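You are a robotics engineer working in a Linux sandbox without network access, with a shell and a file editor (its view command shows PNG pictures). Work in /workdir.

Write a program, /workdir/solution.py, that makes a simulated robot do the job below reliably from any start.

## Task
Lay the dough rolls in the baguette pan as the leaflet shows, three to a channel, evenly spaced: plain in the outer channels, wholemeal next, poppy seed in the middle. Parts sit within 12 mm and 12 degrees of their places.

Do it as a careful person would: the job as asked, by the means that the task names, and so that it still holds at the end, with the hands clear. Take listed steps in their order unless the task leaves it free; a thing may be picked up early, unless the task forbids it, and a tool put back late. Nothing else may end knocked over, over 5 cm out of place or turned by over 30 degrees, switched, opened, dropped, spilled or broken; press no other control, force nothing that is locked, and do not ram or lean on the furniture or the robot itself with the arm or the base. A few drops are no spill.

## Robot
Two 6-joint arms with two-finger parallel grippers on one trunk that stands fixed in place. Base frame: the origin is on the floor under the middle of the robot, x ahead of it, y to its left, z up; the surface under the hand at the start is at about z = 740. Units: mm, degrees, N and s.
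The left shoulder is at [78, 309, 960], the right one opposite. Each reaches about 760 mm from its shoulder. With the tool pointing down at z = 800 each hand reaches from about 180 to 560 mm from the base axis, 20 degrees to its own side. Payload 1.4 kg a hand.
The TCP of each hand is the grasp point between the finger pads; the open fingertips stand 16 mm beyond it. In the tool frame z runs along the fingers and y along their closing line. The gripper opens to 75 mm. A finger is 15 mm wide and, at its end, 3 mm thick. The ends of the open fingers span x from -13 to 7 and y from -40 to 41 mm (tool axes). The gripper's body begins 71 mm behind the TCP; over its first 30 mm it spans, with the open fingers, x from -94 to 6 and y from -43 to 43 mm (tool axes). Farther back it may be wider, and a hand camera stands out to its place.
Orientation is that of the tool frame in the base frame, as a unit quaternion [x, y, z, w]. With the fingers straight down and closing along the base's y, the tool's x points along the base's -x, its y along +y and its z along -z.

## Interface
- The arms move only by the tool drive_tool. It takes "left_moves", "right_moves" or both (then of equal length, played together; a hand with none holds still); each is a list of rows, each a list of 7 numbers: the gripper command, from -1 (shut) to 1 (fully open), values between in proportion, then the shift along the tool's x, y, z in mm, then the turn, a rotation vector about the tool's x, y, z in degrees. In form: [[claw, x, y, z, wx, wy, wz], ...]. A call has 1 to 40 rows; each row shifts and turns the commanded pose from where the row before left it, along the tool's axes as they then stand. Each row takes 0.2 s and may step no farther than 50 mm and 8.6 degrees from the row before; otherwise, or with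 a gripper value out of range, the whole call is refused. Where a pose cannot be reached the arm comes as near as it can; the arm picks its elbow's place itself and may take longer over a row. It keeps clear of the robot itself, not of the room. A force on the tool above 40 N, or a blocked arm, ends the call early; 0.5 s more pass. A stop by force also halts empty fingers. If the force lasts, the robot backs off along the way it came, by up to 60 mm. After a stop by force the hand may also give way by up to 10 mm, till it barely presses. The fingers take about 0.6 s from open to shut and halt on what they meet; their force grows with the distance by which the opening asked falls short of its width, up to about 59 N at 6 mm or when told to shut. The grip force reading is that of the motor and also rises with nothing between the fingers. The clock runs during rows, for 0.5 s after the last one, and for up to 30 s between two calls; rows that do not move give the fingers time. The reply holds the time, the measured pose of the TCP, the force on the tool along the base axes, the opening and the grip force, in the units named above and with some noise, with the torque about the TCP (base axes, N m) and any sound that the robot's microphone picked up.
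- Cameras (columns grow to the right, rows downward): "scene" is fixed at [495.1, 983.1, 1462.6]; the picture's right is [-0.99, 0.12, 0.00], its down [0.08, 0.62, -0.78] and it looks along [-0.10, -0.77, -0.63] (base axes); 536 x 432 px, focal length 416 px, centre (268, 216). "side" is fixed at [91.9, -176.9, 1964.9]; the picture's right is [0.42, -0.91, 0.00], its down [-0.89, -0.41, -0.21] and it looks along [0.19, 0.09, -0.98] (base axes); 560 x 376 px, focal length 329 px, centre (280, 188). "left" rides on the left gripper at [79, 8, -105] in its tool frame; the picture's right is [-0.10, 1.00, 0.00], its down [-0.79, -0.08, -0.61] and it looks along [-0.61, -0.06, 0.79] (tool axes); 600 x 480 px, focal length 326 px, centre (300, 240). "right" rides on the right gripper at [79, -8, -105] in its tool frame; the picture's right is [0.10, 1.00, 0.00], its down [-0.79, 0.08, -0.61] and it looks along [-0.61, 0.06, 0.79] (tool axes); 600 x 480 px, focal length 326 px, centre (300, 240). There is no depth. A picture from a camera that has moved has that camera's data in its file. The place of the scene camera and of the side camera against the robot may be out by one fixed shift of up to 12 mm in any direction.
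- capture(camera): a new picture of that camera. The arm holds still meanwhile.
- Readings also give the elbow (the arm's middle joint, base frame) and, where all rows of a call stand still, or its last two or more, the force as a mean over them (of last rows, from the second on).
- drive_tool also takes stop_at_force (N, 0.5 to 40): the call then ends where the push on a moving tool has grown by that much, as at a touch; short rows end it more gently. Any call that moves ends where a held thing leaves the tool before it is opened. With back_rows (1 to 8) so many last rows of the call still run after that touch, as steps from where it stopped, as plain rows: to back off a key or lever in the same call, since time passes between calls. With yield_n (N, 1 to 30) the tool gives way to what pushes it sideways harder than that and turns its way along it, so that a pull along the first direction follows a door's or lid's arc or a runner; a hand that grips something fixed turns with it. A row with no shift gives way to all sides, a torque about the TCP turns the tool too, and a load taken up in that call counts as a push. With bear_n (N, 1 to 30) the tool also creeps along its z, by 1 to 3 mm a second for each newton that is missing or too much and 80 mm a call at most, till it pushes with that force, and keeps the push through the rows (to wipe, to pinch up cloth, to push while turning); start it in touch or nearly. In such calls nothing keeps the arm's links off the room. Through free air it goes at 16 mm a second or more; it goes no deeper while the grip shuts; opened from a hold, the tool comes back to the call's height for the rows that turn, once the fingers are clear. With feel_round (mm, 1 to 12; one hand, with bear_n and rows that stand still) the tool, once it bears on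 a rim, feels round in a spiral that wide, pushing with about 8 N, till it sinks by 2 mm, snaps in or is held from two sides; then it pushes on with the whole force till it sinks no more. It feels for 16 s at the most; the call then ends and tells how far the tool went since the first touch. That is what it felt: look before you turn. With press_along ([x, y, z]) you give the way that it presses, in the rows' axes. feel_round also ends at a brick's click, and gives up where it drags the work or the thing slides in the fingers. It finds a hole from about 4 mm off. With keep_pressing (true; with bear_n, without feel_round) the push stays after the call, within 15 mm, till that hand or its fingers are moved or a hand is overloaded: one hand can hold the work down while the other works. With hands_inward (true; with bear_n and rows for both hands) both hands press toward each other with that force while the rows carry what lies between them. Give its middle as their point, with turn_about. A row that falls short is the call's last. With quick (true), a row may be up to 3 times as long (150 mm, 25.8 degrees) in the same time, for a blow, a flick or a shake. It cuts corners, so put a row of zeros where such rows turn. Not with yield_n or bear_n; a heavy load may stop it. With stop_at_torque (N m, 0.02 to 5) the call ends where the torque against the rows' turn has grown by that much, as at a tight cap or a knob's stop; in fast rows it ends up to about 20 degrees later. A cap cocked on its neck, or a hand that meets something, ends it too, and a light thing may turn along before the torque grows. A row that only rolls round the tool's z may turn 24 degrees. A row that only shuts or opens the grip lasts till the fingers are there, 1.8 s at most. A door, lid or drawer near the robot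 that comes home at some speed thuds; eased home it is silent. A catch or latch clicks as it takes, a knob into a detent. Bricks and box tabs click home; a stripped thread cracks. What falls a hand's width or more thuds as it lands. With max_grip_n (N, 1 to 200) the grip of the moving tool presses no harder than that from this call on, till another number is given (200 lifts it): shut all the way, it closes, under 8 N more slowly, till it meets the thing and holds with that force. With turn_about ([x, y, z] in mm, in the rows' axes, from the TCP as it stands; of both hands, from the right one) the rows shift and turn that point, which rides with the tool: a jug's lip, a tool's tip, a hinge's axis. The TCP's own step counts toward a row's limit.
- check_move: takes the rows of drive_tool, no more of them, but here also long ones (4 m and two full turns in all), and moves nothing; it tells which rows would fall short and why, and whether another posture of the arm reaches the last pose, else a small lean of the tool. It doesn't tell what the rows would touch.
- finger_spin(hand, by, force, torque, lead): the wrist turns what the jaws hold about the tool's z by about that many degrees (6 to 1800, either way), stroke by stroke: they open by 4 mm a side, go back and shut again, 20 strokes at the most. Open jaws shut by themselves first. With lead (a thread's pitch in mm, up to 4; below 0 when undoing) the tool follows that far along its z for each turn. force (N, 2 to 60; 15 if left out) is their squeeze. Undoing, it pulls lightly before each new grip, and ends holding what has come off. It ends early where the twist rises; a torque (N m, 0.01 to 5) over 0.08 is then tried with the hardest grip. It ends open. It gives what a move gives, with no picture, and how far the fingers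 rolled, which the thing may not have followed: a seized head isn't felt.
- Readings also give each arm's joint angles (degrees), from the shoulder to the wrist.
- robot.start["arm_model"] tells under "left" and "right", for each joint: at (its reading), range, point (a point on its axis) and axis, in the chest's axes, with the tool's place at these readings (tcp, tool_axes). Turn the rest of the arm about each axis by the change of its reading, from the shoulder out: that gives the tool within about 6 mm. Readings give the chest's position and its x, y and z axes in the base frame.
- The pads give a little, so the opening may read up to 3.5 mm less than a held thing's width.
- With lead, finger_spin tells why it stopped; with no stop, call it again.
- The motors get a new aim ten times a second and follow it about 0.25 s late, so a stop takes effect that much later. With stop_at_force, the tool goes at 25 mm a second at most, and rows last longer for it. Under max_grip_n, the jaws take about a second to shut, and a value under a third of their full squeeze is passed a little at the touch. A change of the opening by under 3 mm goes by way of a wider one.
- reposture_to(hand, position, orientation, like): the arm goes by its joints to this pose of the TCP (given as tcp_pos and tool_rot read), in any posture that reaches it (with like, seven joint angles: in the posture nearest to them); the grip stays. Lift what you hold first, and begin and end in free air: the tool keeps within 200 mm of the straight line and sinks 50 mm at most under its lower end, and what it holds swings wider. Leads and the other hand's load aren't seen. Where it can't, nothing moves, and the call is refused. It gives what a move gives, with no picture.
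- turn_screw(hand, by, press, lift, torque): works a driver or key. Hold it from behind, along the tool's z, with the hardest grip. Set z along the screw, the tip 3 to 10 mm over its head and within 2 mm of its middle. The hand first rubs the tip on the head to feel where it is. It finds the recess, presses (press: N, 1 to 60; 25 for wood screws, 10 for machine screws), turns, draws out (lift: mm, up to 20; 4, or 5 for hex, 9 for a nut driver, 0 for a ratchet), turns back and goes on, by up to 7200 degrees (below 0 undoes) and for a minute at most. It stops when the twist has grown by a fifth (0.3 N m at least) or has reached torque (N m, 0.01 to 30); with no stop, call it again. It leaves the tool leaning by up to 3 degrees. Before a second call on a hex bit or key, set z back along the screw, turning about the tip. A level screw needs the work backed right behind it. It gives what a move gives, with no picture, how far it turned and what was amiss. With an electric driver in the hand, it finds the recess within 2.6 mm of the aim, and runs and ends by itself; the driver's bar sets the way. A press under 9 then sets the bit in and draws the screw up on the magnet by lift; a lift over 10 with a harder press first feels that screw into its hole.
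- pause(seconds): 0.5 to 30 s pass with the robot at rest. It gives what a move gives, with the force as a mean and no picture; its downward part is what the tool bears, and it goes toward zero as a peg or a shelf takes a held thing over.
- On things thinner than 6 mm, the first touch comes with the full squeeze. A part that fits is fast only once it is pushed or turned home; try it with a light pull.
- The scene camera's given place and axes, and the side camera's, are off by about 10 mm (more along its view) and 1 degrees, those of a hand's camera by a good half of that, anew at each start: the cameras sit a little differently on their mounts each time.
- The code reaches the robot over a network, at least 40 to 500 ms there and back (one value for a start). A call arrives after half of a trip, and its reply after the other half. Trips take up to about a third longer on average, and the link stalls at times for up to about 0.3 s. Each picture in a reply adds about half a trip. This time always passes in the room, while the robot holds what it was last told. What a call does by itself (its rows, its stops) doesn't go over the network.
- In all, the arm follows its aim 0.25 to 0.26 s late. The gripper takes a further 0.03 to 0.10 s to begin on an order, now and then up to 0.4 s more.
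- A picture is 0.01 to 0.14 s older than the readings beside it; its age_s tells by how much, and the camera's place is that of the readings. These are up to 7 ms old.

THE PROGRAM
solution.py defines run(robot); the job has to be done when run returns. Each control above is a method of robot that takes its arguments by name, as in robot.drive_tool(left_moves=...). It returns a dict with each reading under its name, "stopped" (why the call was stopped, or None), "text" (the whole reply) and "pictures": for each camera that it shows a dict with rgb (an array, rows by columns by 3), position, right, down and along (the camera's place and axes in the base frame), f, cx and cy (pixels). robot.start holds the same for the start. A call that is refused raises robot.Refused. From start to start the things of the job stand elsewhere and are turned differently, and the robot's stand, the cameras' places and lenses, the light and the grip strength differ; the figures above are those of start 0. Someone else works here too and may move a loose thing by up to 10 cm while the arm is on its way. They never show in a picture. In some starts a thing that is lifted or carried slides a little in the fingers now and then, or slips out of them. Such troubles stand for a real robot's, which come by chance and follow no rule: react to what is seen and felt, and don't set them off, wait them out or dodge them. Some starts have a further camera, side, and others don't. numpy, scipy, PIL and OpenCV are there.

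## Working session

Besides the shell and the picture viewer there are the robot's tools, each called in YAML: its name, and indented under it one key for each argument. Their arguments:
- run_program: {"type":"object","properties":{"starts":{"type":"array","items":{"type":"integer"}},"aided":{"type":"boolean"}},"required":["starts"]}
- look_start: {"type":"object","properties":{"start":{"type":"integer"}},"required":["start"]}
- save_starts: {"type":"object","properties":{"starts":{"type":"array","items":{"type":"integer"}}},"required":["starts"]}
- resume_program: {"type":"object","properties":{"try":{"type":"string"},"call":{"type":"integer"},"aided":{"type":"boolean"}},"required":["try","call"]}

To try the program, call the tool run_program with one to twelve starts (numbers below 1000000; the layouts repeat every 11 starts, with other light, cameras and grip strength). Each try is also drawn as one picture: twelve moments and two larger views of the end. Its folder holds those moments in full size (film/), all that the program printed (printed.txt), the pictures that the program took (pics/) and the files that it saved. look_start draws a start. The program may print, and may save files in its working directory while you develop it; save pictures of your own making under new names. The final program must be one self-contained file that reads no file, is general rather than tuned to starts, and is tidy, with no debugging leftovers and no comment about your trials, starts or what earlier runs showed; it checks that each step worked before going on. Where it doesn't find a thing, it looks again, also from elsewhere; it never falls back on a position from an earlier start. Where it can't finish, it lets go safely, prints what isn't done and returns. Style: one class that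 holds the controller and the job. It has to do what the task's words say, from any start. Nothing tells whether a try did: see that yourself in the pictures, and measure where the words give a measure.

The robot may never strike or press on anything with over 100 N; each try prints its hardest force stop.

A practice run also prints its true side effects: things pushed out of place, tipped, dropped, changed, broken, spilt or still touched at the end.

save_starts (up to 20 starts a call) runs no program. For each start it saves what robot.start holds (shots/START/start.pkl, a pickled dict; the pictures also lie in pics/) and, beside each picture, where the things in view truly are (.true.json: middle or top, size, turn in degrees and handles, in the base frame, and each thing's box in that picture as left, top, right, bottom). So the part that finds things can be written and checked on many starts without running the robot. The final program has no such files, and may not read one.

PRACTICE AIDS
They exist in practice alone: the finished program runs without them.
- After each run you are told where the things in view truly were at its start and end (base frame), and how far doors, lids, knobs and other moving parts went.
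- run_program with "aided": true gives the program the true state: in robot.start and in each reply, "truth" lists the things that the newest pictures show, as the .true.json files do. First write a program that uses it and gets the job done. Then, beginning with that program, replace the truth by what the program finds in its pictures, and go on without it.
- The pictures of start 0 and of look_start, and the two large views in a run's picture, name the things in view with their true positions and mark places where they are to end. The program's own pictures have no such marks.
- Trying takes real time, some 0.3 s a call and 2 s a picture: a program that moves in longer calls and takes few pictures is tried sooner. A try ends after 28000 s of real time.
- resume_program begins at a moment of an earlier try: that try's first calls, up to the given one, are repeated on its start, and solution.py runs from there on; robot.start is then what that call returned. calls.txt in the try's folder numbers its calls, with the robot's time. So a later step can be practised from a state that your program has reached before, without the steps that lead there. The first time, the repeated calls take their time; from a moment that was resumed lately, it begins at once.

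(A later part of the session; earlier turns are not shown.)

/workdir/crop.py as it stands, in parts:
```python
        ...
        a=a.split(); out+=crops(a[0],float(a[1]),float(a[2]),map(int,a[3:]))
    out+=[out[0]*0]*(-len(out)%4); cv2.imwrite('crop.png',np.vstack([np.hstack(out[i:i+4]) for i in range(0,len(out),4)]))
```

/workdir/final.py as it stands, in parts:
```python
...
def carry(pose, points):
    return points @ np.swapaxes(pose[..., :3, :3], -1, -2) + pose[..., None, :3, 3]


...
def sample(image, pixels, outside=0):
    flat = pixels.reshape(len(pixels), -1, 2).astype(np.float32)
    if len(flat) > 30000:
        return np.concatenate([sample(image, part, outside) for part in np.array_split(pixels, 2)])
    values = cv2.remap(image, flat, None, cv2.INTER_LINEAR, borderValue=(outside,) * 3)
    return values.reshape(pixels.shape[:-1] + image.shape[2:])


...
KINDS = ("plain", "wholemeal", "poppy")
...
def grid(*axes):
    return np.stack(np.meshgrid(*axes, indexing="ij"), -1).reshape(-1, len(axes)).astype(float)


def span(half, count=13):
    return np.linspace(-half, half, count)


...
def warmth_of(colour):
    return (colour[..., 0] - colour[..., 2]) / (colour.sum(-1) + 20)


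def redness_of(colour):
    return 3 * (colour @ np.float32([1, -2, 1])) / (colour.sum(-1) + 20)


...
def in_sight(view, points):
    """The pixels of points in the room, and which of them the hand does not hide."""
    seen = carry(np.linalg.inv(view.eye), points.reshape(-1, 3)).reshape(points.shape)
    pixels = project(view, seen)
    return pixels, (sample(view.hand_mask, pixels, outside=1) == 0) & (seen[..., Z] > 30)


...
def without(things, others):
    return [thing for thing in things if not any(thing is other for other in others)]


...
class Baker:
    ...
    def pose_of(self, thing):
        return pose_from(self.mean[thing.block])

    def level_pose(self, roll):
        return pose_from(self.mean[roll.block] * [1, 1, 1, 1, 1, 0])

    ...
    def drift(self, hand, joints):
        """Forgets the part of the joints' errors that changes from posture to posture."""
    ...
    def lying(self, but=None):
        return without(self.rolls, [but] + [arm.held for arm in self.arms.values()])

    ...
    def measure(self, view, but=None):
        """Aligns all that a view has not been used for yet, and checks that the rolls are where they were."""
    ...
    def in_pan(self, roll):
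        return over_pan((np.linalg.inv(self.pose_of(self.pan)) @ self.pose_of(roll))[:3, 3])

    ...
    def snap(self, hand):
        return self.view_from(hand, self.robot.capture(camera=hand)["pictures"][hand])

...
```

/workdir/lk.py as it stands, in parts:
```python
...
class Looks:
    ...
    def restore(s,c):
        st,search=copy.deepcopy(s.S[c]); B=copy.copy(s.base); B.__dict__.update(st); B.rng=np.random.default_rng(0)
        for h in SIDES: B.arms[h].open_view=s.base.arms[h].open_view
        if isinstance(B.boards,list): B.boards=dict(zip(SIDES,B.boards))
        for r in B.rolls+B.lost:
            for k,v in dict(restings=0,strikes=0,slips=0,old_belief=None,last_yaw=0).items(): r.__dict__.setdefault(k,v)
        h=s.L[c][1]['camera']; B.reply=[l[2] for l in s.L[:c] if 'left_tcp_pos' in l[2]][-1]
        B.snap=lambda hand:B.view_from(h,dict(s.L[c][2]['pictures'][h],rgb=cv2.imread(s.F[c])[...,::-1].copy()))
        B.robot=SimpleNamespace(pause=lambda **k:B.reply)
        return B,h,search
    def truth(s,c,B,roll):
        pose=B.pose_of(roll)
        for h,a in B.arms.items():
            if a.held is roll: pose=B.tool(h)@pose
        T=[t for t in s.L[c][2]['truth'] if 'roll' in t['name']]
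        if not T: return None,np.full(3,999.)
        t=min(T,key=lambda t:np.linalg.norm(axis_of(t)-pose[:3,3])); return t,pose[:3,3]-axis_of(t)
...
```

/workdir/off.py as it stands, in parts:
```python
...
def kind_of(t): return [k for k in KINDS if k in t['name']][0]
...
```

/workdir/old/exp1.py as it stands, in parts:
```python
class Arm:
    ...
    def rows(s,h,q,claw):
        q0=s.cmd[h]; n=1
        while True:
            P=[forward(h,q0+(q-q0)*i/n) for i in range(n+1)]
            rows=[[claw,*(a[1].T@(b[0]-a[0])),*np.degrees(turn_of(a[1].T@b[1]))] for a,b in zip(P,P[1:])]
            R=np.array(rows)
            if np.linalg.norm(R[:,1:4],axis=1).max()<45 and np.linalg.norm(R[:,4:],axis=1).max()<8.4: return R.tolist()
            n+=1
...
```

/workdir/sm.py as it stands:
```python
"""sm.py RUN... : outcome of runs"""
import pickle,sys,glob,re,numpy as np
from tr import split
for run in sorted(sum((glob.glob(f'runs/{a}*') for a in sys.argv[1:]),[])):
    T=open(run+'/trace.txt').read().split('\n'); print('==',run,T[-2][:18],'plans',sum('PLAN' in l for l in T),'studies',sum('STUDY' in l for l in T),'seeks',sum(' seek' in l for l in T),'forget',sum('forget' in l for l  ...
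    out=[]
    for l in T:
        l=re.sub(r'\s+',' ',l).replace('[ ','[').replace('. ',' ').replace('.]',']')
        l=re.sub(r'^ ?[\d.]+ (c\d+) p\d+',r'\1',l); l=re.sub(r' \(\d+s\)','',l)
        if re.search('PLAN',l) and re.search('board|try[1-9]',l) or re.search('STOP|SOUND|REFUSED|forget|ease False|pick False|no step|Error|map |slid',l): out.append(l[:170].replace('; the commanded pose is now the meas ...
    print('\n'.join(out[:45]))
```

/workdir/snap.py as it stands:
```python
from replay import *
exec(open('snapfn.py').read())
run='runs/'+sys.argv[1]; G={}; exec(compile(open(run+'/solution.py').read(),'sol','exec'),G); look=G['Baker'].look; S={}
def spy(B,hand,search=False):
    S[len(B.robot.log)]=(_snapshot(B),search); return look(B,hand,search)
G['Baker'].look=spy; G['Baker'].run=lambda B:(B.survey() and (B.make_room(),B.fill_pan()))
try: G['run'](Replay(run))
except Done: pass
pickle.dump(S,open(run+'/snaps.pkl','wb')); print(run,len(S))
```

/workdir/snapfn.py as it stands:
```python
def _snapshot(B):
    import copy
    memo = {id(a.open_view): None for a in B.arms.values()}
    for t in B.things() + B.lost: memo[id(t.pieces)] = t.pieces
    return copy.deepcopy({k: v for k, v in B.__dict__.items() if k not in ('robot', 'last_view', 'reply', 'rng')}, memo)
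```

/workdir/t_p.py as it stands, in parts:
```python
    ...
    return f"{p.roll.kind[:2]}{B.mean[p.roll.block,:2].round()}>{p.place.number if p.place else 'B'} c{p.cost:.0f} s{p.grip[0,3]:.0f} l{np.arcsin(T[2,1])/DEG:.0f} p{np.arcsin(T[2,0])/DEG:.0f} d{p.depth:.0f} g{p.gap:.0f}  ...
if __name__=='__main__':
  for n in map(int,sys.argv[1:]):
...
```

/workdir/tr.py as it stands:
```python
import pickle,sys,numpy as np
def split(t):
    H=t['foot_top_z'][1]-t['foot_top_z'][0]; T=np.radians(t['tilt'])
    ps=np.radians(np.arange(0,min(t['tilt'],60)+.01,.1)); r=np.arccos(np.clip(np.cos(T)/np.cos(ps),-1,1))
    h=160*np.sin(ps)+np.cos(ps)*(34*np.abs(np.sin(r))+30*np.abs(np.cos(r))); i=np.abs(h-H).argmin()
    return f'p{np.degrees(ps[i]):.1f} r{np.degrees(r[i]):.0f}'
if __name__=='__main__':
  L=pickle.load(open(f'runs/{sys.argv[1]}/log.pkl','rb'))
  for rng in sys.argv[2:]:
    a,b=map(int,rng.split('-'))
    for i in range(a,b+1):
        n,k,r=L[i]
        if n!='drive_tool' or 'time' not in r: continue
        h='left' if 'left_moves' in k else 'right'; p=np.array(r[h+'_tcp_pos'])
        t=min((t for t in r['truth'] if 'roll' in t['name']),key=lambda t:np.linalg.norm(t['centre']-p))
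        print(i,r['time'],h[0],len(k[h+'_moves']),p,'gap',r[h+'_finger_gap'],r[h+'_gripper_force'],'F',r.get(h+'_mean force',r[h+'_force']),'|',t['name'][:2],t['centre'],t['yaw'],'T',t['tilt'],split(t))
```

View /workdir/crop.png

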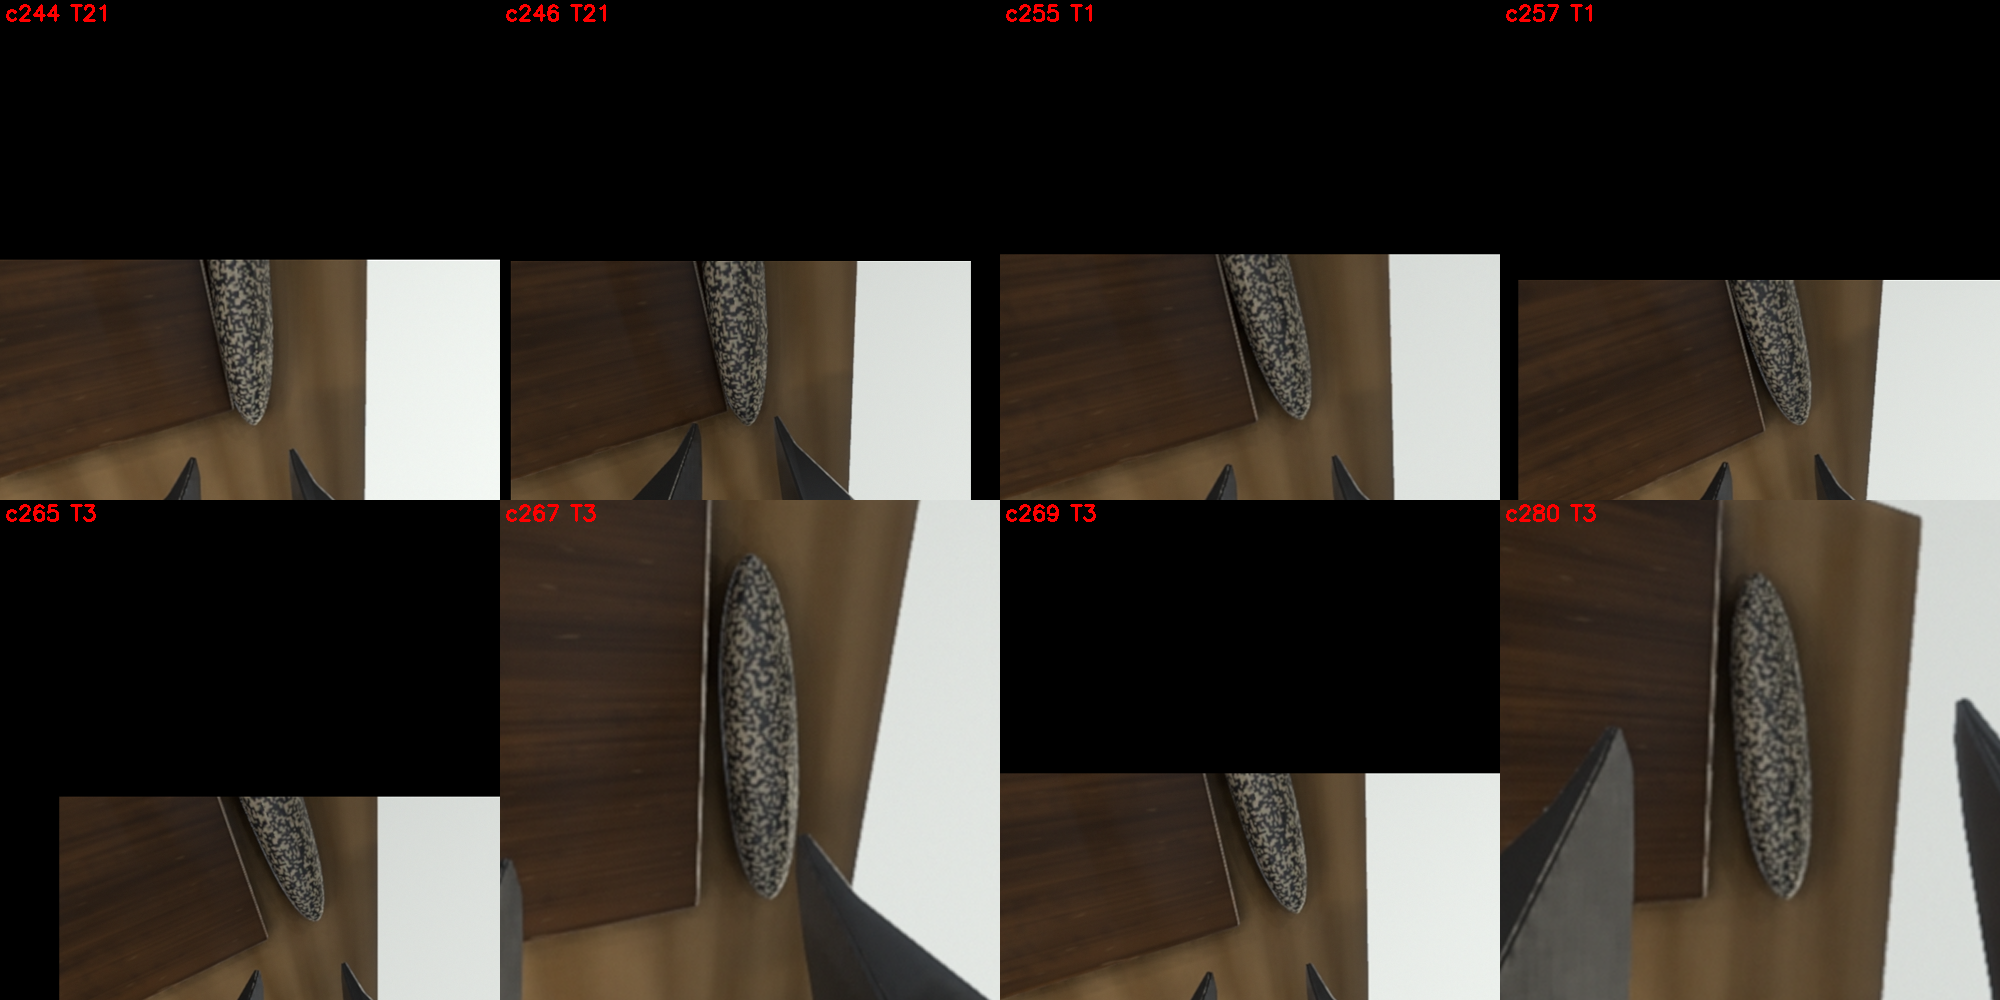

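```bash
cd /workdir && sed -n '/^def likeliest_shift/,/^$/p;/^def nearest_edges/,/^$/p' src/*.py; sleep 120; ls runs/*/snaps.pkl; python3 sm.py 036_start34 036_start21 | grep -v "no step" | cut -c1-160 | grep -v "try[01] " 
```

```text
def nearest_edges(scores, spread):
    """The best edge on each profile near its middle: its offset in pixels and its strength."""
    reach = scores.shape[1] // 2
    offsets = np.arange(1 - reach, reach)
    before, here, after = scores[:, :-2], scores[:, 1:-1], scores[:, 2:]
    weighted = here * (here >= before) * (here >= after) * np.exp(-0.5 * (offsets / spread) ** 2)
    rows, best = np.arange(len(scores)), weighted.argmax(1)
    before, here, after = before[rows, best], here[rows, best], after[rows, best]
    fine = np.clip((after - before) / (2 * (2 * here - before - after) + 1e-6), -0.5, 0.5)
    return offsets[best] + fine, np.where(weighted[rows, best] > 0, here, 0.0)

def likeliest_shift(scores, effects, rng):
    """Random search for the unit-normal error whose `effects` (pixels a profile) put most profiles on edges."""
    reach = scores.shape[1] // 2
    rows = np.arange(len(scores))
    _, strengths, axes = np.linalg.svd(effects, full_matrices=False)
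    axes = axes[:max(int((strengths > 0.7 * np.sqrt(len(scores))).sum()), 1)]
    effects = effects @ axes.T
    sizes = np.sqrt((effects ** 2).mean(0))
    blur = max(np.linalg.norm(sizes) / 3, 1.5)
    tries = np.r_[np.zeros((1, len(axes))), rng.normal(size=(1500, len(axes))) * 1.2]
    while True:
        soft = cv2.GaussianBlur(cv2.dilate(scores, np.ones((1, 2 * int(blur / 2) + 1))), (0, 1), blur / 2)
        soft = np.pad(soft - soft.mean(1, keepdims=True), ((0, 0), (1, 1)))
        columns = np.clip(np.round(tries @ effects.T).astype(int) + reach + 1, 0, 2 * reach + 2)
        merit = 0.4 * soft[rows, columns].sum(1) - 0.5 * (tries ** 2).sum(1)
        tries = tries[np.argsort(-merit)[:25]]
        if blur <= 1.5:
            return tries[0] @ axes
        tries = np.r_[tries, tries.repeat(24, 0) + rng.normal(size=(600, len(axes))) * np.minimum(blur / 2 / sizes, 0.6)]
        blur = max(blur * 0.6, 1.5)

runs/023_start1/snaps.pkl
runs/023_start3/snaps.pkl
runs/025_start12/snaps.pkl
runs/025_start17/snaps.pkl
runs/025_start19/snaps.pkl
runs/025_start21/snaps.pkl
runs/029_start29/snaps.pkl
runs/029_start32/snaps.pkl
runs/031_start0/snaps.pkl
runs/031_start1/snaps.pkl
runs/031_start10/snaps.pkl
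runs/031_start5/snaps.pkl
runs/031_start7/snaps.pkl
runs/031_start8/snaps.pkl
runs/036_start18/snaps.pkl
== runs/036_start21 1337.2 c748 p205 e plans 29 studies 44 seeks 5 forget 4 All rolls lie in their places.
c26 map pan [427.9 -54.7] y0.2 true [430.0, -55.0, 757.0] rolls 12
 STOP call 192 stopped in row 7 (left hand): the held thing left the tool 
c194 forget po[12 0 17] y180 p8 t180(0.99) |err[-310.9 -364 -747.9] y-88 T1
c227 PLAN left po[334 367 765] y-91 p0 t0(0.94) |err[-0.1 0.7 -0.3] y-0 T1 -> 6 try2 cost1.8 s14 lean0 pitch8 depth1.0 gap55 slide0 elbow131
c309 PLAN right po[464 -498 766] y-120 p1 t136(0.99) |err[2.7 -1.3 0.3] y0 T143 -> board try2 cost41.3 s10 lean20 pitch-6 depth4.0 gap55 slide0 elbow111
c336 PLAN right po[484 -497 769] y-30 p1 t96(0.99) |err[0.9 1.1 0.5] y0 T98 -> board try3 cost30.9 s-36 lean44 pitch1 depth4.0 gap44 slide2 elbow61
c363 PLAN right po[468 -498 766] y58 p0 t0(0.88) |err[0.9 -0.4 0.2] y-0 T1 -> 7 try4 cost1.1 s-0 lean0 pitch0 depth-1.2 gap55 slide0 elbow77
c433 forget pl[439 370 765] y90 p-0 t0(0.99) |err[-0.5 0.9 0.1] y0 T1
c437 PLAN left po[336 365 767] y-92 p-0 t-64(0.97) |err[-2.3 0.9 -0.6] y0 T66 -> board try2 cost12.8 s2 lean24 pitch-7 depth4.0 gap55 slide1 elbow99
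c468 PLAN left po[334 365 765] y-92 p0 t0(0.85) |err[-0.7 1.1 -0.3] y0 T1 -> board try3 cost12.0 s0 lean0 pitch-0 depth4.0 gap55 slide0 elbow125
c488 PLAN left po[335 366 766] y-92 p0 t0(0.84) |err[-0.1 -0.3 0.2] y0 T1 -> 8 try4 cost3.7 s14 lean0 pitch-8 depth-0.5 gap55 slide0 elbow128
 STOP call 560 stopped in row 4 (left hand): the force on the tool passed its limit at 40 N (the readings are from after the stop); the commanded pose is now th
c562 ease False miss[0 -4.5 9.2] [758.3 420.7 773.4] lean-53 pitch-6 F[-0.8 -1 0.5]
c564 pick False gap 47.0
c588 forget pl[440 370 766] y90 p-0 t0(0.99) |err[1.4 0.9 0.2] y0 T1
c621 PLAN left wh[531 362 767] y85 p-0 t-144(0.99) |err[-0.6 1 2 ] y-1 T1 -> board try2 cost41.5 s-12 lean24 pitch0 depth4.0 gap55 slide0 elbow106
 STOP call 634 stopped in row 5 (left hand): the held thing left the tool 
c636 ease False miss[-10.6 2.7 15.4] [324.1 360.9 797.9] lean-1 pitch-2 F[0.2 -0.5 0.3]
c637 forget wh[9 1 16] y-0 p2 t57(0.14) |err[-341.7 -132.2 -743.3] y-89 T2
c647 PLAN left wh[310 368 765] y88 p-0 t0(0.95) |err[0 0.1 -0.1] y-0 T1 -> 11 try3 cost3.2 s12 lean-0 pitch0 depth1.7 gap55 slide0 elbow136
== runs/036_start34 1213.0 c638 p176 e plans 29 studies 28 seeks 9 forget 12 All rolls lie in their places.
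c26 map pan [426.9 83.9] y-0.2 true [429.0, 85.0, 757.0] rolls 12
 STOP call 39 stopped in row 8 (left hand): the held thing left the tool 
c41 forget pl[1 0 18] y180 p-0 t-176(0.98) |err[-273.3 361 -747.7] y87 T1
c45 forget pl[452 547 766] y84 p-0 t-0(0.33) |err[-2.5 -0.3 0.3] y0 T1
c67 forget wh[451 547 766] y85 p-0 t-0(0.34) |err[-2.9 -0.3 0.4] y1 T1
c97 forget pl[451 547 766] y85 p-0 t0(0.33) |err[-2.6 -0.2 0.3] y1 T1
c134 PLAN right pl[389 -353 766] y92 p0 t0(0.96) |err[-0.4 0.2 0.3] y-0 T1 -> 2 try2 cost21.4 s23 lean-16 pitch-39 depth-1.2 gap55 slide0 elbow95
c164 forget wh[452 547 766] y84 p-0 t-0(0.37) |err[-1.9 -0.1 0.2] y0 T1
c317 PLAN left po[594 532 766] y-2 p-0 t-0(0.93) |err[-0.1 1.7 0.4] y0 T3 -> 8 try2 cost5.2 s-19 lean0 pitch-24 depth-0.5 gap55 slide0 elbow49
c426 PLAN right wh[490 -354 765] y-178 p-0 t0(0.92) |err[-0.3 -0.2 -0.4] y0 T1 -> 10 try2 cost2.9 s-12 lean-0 pitch0 depth-1.2 gap55 slide0 elbow56
c448 forget wh[727 -347 763] y9 p13 t-0(0.14) |err[-0.4 -0.6 -0.6] y-1 T13
c448 pick False gap 52.7
c456 forget wh[727 -347 764] y9 p13 t0(0.15) |err[-0.3 -0.6 0.8] y-1 T13
c458 pick False gap 52.7
c460 PLAN right wh[727 -345 763] y9 p12 t0(0.15) |err[0.1 1 -0.3] y-1 T13 -> board try2 cost49.6 s-45 lean-12 pitch-34 depth4.0 gap52 slide0 elbow37
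c462 forget wh[726 -346 764] y9 p13 t0(0.15) |err[-0.6 0.4 0.8] y-1 T13
c462 pick False gap 52.7
c536 forget pl[411 553 766] y22 p-0 t-100(0.31) |err[-5.5 -1.9 0.5] y-1 T1
c568 PLAN right wh[727 -345 763] y10 p13 t0(0.14) |err[-0 0.8 -0.3] y-0 T13 -> board try3 cost47.2 s-45 lean-12 pitch-34 depth4.0 gap52 slide0 elbow34
c571 forget wh[727 -345 764] y10 p13 t0(0.14) |err[-0.3 0.6 0.6] y-0 T13
c571 pick False gap 52.6
c573 PLAN right wh[728 -346 762] y9 p12 t0(0.13) |err[0.9 0.4 -0.9] y-1 T13 -> board try4 cost48.4 s-33 lean-23 pitch-31 depth4.0 gap54 slide0 elbow36
c575 forget wh[728 -346 763] y9 p13 t0(0.13) |err[0.6 0.3 -0.1] y-1 T13
c575 pick False gap 53.7
```

```bash
cd /workdir && (python3 snap.py 036_start34 & python3 snap.py 036_start21; wait); sed -e 's/  */ /g' runs/036_start34/trace.txt | awk '{n=$2; sub("c","",n); if (n+0>=41 && n+0<=49 || n+0==67 || n+0==97 || n+0==164 || n+0>=446 && n+0<=462) print}' | grep "look\|stud" | cut -c1-170; python3 crop.py 036_start34 452 547 41 45 67 97, 036_start34 727 -346 448 456 462 571
```

```text
runs/036_start21 193
runs/036_start34 164
 102.8 c43 p17 look l n15 [fi84 wh100 wh100 po100 wh91 pl100 po100 bo54] pl[452. 547. 766.] y84 p0 t0(0.33) |err[-2.5 -0.4 0.8] y0 T1
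 107.9 c45 p18 look l n15 [fi71 wh99* pl87? wh88 wh93 pl54 pa94 bo56] wh[392. 553. 765.] y87 p-0 t0(0.99) |err[-2.2 -0.5 -0. ] y1 T1
 112.7 c47 p19 look l n15 [fi76 pl100* po94 wh93 wh97? wh100 bo78] pl[275. 559. 766.] y87 p-0 t0(0.98) |err[-2.2 -0.7 0.2] y1 T1
 115.6 c49 p20 look l n15 [fi80 pl100* po87 wh94 wh85 bo64] pl[275. 559. 766.] y87 p-0 t0(0.98) |err[-2.3 -0.6 0.2] y1 T1
 153.8 c67 p24 look l n15 [fi93 wh100? wh100 wh100* wh100 pa100 bo96] wh[508. 538. 766.] y85 p-0 t0(0.98) |err[-2.3 -0.1 0.3] y0 T1
 211.2 c97 p30 look l n15 [fi80 wh100 pl95? wh90 wh81 pl100 po62 pl78 pa100 bo52] wh[451. 547. 766.] y84 p0 t0(0.37) |err[-3.1 0.2 0.7] y-0 T1
 351.6 c164 p46 look l n15 [fi78 wh100 wh80* wh93? wh86 po88 bo76] wh[567. 539. 766.] y84 p0 t0(0.98) |err[-1.9 1.8 0.3] y-0 T1
 842.2 c446 p121 look r n15 [fi92 wh98* po96 wh94 wh88 pl71 pl75 pa88] wh[ 350. -106. 759.] y-91 p-0 t0(0.93) |err[ 0.2 -0.9 -0.6] y0 T3
 846.2 c448 p122 look r n14 [fi90 wh70? bo42] pl[ 582. -105. 759.] y89 p-3 t0(0.96) |err[-0. 0.3 -0.7] y2 T2
 851.7 c450 p123 look r n14 [fi70 wh100* pl54 po60 pl97 pa100 bo98] wh[ 504. -108. 759.] y89 p-2 t-0(0.97) |err[ 0.2 -0.2 -0.3] y0 T4
 854.7 c452 p124 look r n15 [fi98 pl83* pl100 pa100 bo94] pl[ 582. -105. 759.] y89 p-3 t0(0.96) |err[-0.1 0.3 -0.7] y2 T2
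 860.4 c454 p125 look r n15 [fi92 wh59* pa38 bo100] wh[ 727. -347. 764.] y9 p13 t0(0.15) |err[-0.4 -0.5 0.8] y-1 T13
 862.5 c456 p126 look r n14 [fi92 wh52? bo65] pl[ 582. -105. 759.] y89 p-3 t0(0.96) |err[-0.1 0.3 -0.7] y2 T2
 865.3 c458 p127 look r n14 [fi90 pa31 bo95] pl[ 582. -105. 759.] y89 p-3 t0(0.96) |err[-0.1 0.3 -0.7] y2 T2
 868.4 c460 p128 look r n15 [fi78 bo74] wh[ 727. -345. 763.] y9 p12 t0(0.15) |err[ 0.1 1. -0.3] y-1 T13
 871.8 c462 p129 look r n14 [fi92 wh73? pa50 bo79] pl[ 582. -105. 759.] y89 p-3 t0(0.96) |err[-0.1 0.3 -0.6] y2 T2Traceback (most recent call last):
  File "/workdir/crop.py", line 16, in <module>
    a=a.split(); out+=crops(a[0],float(a[1]),float(a[2]),map(int,a[3:]))
                      ~~~~~^^^^^^^^^^^^^^^^^^^^^^^^^^^^^^^^^^^^^^^^^^^^^
  File "/workdir/crop.py", line 7, in crops
    n,k,r=L[c]; assert n=='capture',(c,n); p=dict(r['pictures'][k['camera']],rgb=cv2.imread(F[c])[...,::-1].copy()); v=view_of(p)
                       ^^^^^^^^^^^^
AssertionError: (41, 'reposture_to')
```

View /workdir/crop.png

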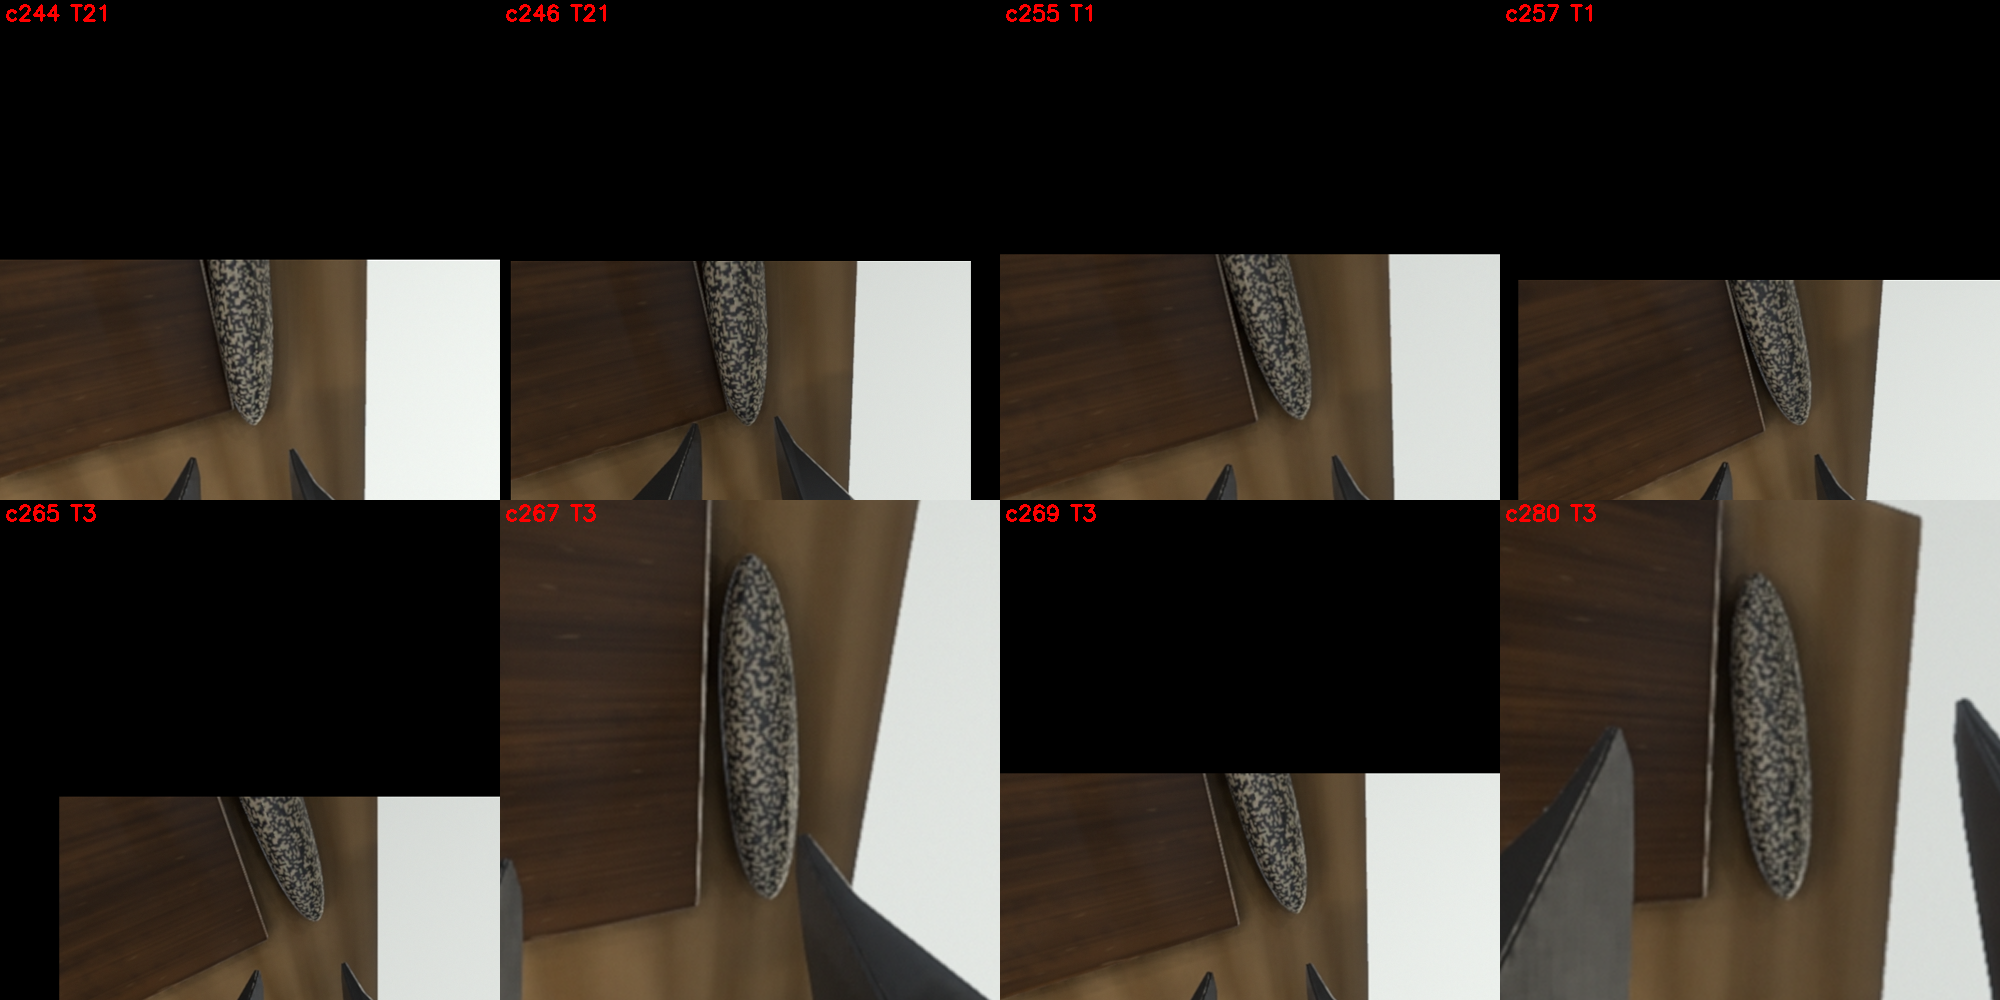

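```bash
cd /workdir && sed -i "s/        n,k,r=L\[c\]; assert n=='capture',(c,n); /        c=min(F,key=lambda i:abs(i-c-.1)); n,k,r=L[c]; /; s/cv2.imwrite('crop.png',np.vstack(\[np.hstack(out\[i:i+4\]) for i in range(0,len(out),4)\]))/cv2.imwrite('crop.png',cv2.resize(np.vstack([np.hstack(out[i:i+4]) for i in range(0,len(out),4)]),None,fx=.55,fy=.55,interpolation=cv2.INTER_AREA))/" crop.py && python3 crop.py 036_start34 452 547 43 45 67 97, 036_start34 727 -346 448 456 462 571 && echo ok; grep -n "KIND_MARGIN" src/*.py | head -3
```

```text
ok
src/c2.py:160:        absent = found < 0.3 or kind_seen(view, self.pose_of(roll), KIND_MARGIN) not in (None, roll.kind)
src/c2.py:231:                roll.doubted = sight.found.mean() < 0.85 or not kind_seen(view, self.pose_of(roll), KIND_MARGIN)
src/find.py:167:KIND_MARGIN = 0.018
```

View /workdir/crop.png

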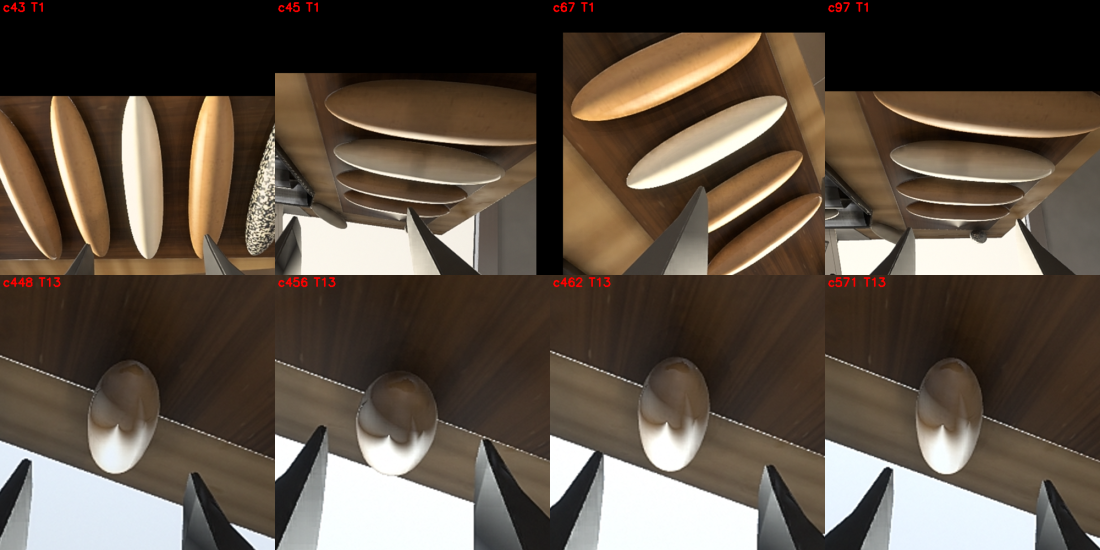

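```bash
cd /workdir && sed -i "s/dict(restings=0,strikes=0,slips=0,old_belief=None,last_yaw=0)/dict(restings=0,strikes=0,slips=0,old_belief=None,last_yaw=0,unseen=np.zeros(len(SPOTS)))/; s/for h in SIDES: B.arms\[h\].open_view=s.base.arms\[h\].open_view/for h in SIDES: B.arms[h].open_view=s.base.arms[h].open_view; B.arms[h].__dict__.setdefault('slips',0)/" lk.py && cat > kd.py <<'E'
exec(open('lk.py').read())
from multiprocessing import Pool
def feats(view,pose):
    pixels, visible = in_sight(view, carry(pose, grid(span(52, 53), span(6, 7), [0])).reshape(53, 7, 3))
    rings = sample(view.rgb, pixels)[visible.all(1)]
    if len(rings) < 15: return None
    light, colour = rings.mean(-1), np.median(rings, axis=(0, 1))
    speckle = np.median(np.abs(light[3:] - light[:-3])) / (light.mean() + 10)
    return speckle, warmth_of(colour) + 0.25 * redness_of(colour) - 0.05 * np.log((colour.mean() + 1) / view.grey), len(rings), colour, view.grey
def one(run):
    K=Looks(run); rows=[]
    for c in sorted(K.S):
        if c>=len(K.L) or K.L[c][0]!='capture': continue
        B,h,search=K.restore(c); v=B.snap(h); B.drift(h,v.joints); B.review=lambda *a:None
        for s in B.measure(v):
            r=s.thing
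            if r.kind not in KINDS or without([r],B.lying()) or len(s.found)<18 or s.range>450: continue
            t,e=K.truth(c,B,r)
            if t is None or np.linalg.norm(e)>6: continue
            f=feats(v,B.pose_of(r))
            if f: rows.append(dict(run=run,c=c,kind=kind_of(t),f=f,eye=(np.linalg.inv(B.level_pose(r))@v.eye)[:3,3],share=s.share,found=s.found.mean(),pan=B.in_pan(r),at=t['centre']))
    return rows
if __name__=='__main__':
    runs=[p.split('/')[1] for p in sorted(glob.glob('runs/0[23][1-9]*/snaps.pkl')) if p[5:8]>='025']
    with Pool(2) as p: R=sum(p.map(one,runs,1),[])
    pickle.dump(R,open('kd.pkl','wb')); print(len(R))
E
time python3 kd.py
```

```text
3518
real	2m43.843s
user	5m0.894s
sys	0m1.765s
```

```bash
cd /workdir && ls && cat build.sh && cat src/order && wc -l src/*.py && cat ed.py
```

```text
arm.py
bench.pkl
build.sh
cal.py
cal2.py
cal3.py
cam.py
cam2.py
cam3.py
cam4.py
cam5.py
cams7.pkl
col.pkl
crop.png
crop.py
d1.py
d2.py
d3.py
db.py
dv.py
e1.py
e20.py
e21.py
e22.py
e23.py
e24.py
e25.py
e26.py
e27.py
e28.py
e29.py
e30.py
e31.py
e32.py
e33.py
e34.py
e35.py
e36.py
e37.py
e38.py
e39.py
e40.py
e41.py
e42.py
e43.py
e44.py
e45.py
e46.py
e47.py
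ed.py
ev.py
ev2.py
ev3.py
ev_018_start0.pkl
ev_018_start5.pkl
exp10.py
exp11.py
exp12.py
exp13.py
exp14.py
exp15.py
exp6.py
exp7.py
exp8.py
exp9.py
eyes.pkl
fb.py
fb2.py
fin.py
final.py
fits.pkl
gp.py
gp2.py
hist.py
hz.py
inview.py
jd.py
k1.py
k1_023_start1.pkl
k1_023_start3.pkl
k1_025_start12.pkl
k1_025_start17.pkl
k1_025_start19.pkl
k1_025_start21.pkl
k2.py
k3.py
kd.pkl
kd.py
lag.py
lag2.py
lag3.py
lag4.py
lag5.py
lay.png
lay.py
ld.py
lk.py
m.py
mos.py
mv.py
o1.txt
o2.txt
off.py
old
pc.py
pics
pv.py
rd.py
rel.py
rel2.py
replay.py
runs
sb.py
seat.py
seat2.py
seat3.py
see.py
shots
slides.py
sm.py
snap.py
snapfn.py
solution.py
src
st1.py
st2.py
st3.py
st4.py
start0
stats.pkl
stats0.pkl
stats6.pkl
sv.py
sv10.py
sv11.py
sv2.py
sv3.py
sv4.py
sv5.py
sv6.py
sv7.py
sv8.py
sv9.py
t_a.py
t_b.py
t_b2.py
t_c.py
t_c2.py
t_d.py
t_e.py
t_f.py
t_fing.py
t_g.py
t_h.py
t_leaf.py
t_p.py
t_p2.py
t_p3.py
t_plat.py
t_q.py
t_s.py
t_shape.py
t_sl.py
t_top.py
tcp.py
te.py
te2.py
te3.py
te4.py
te5.py
te6.py
te7.py
te_023_start1.pkl
te_023_start3.pkl
te_025_start12.pkl
te_025_start17.pkl
te_025_start19.pkl
te_025_start21.pkl
te_029_start29.pkl
te_029_start32.pkl
te_031_start1.pkl
te_031_start10.pkl
te_031_start5.pkl
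te_031_start7.pkl
te_031_start8.pkl
tr.py
un.py
v
var1.py
var2.py
where.py
x14.py
x15.py
z.py
z2.py
#!/bin/bash
cd /workdir/src; cat $(for f in $(cat order); do echo $f.py; done) > ../final.py; cd ..
if [ "$1" = final ]; then cp final.py solution.py; else cat final.py src/dev.py $1 > solution.py; fi
python3 -c "import ast;ast.parse(open('solution.py').read())"
geo vis shapes edge find plan c1 c2 c3 c4 c5 c6
   149 src/c1.py
   367 src/c2.py
   148 src/c3.py
   101 src/c4.py
   208 src/c5.py
   264 src/c6.py
   111 src/dev.py
    85 src/edge.py
   204 src/find.py
   127 src/geo.py
    11 src/log.py
   117 src/plan.py
   108 src/shapes.py
    76 src/vis.py
  2076 total
def sub(f,a,b,n=1):
    s=open('src/'+f.removesuffix('.py')+'.py').read(); assert s.count(a)>=1,(f,a); open('src/'+f.removesuffix('.py')+'.py','w').write(s.replace(a,b) if n==0 else s.replace(a,b,n))
def cut(f,start,end,new):
    s=open('src/'+f.removesuffix('.py')+'.py').read(); i=s.index(start); j=s.index(end,i+1) if end else len(s); open('src/'+f.removesuffix('.py')+'.py','w').write(s[:i]+new+s[j:])
```

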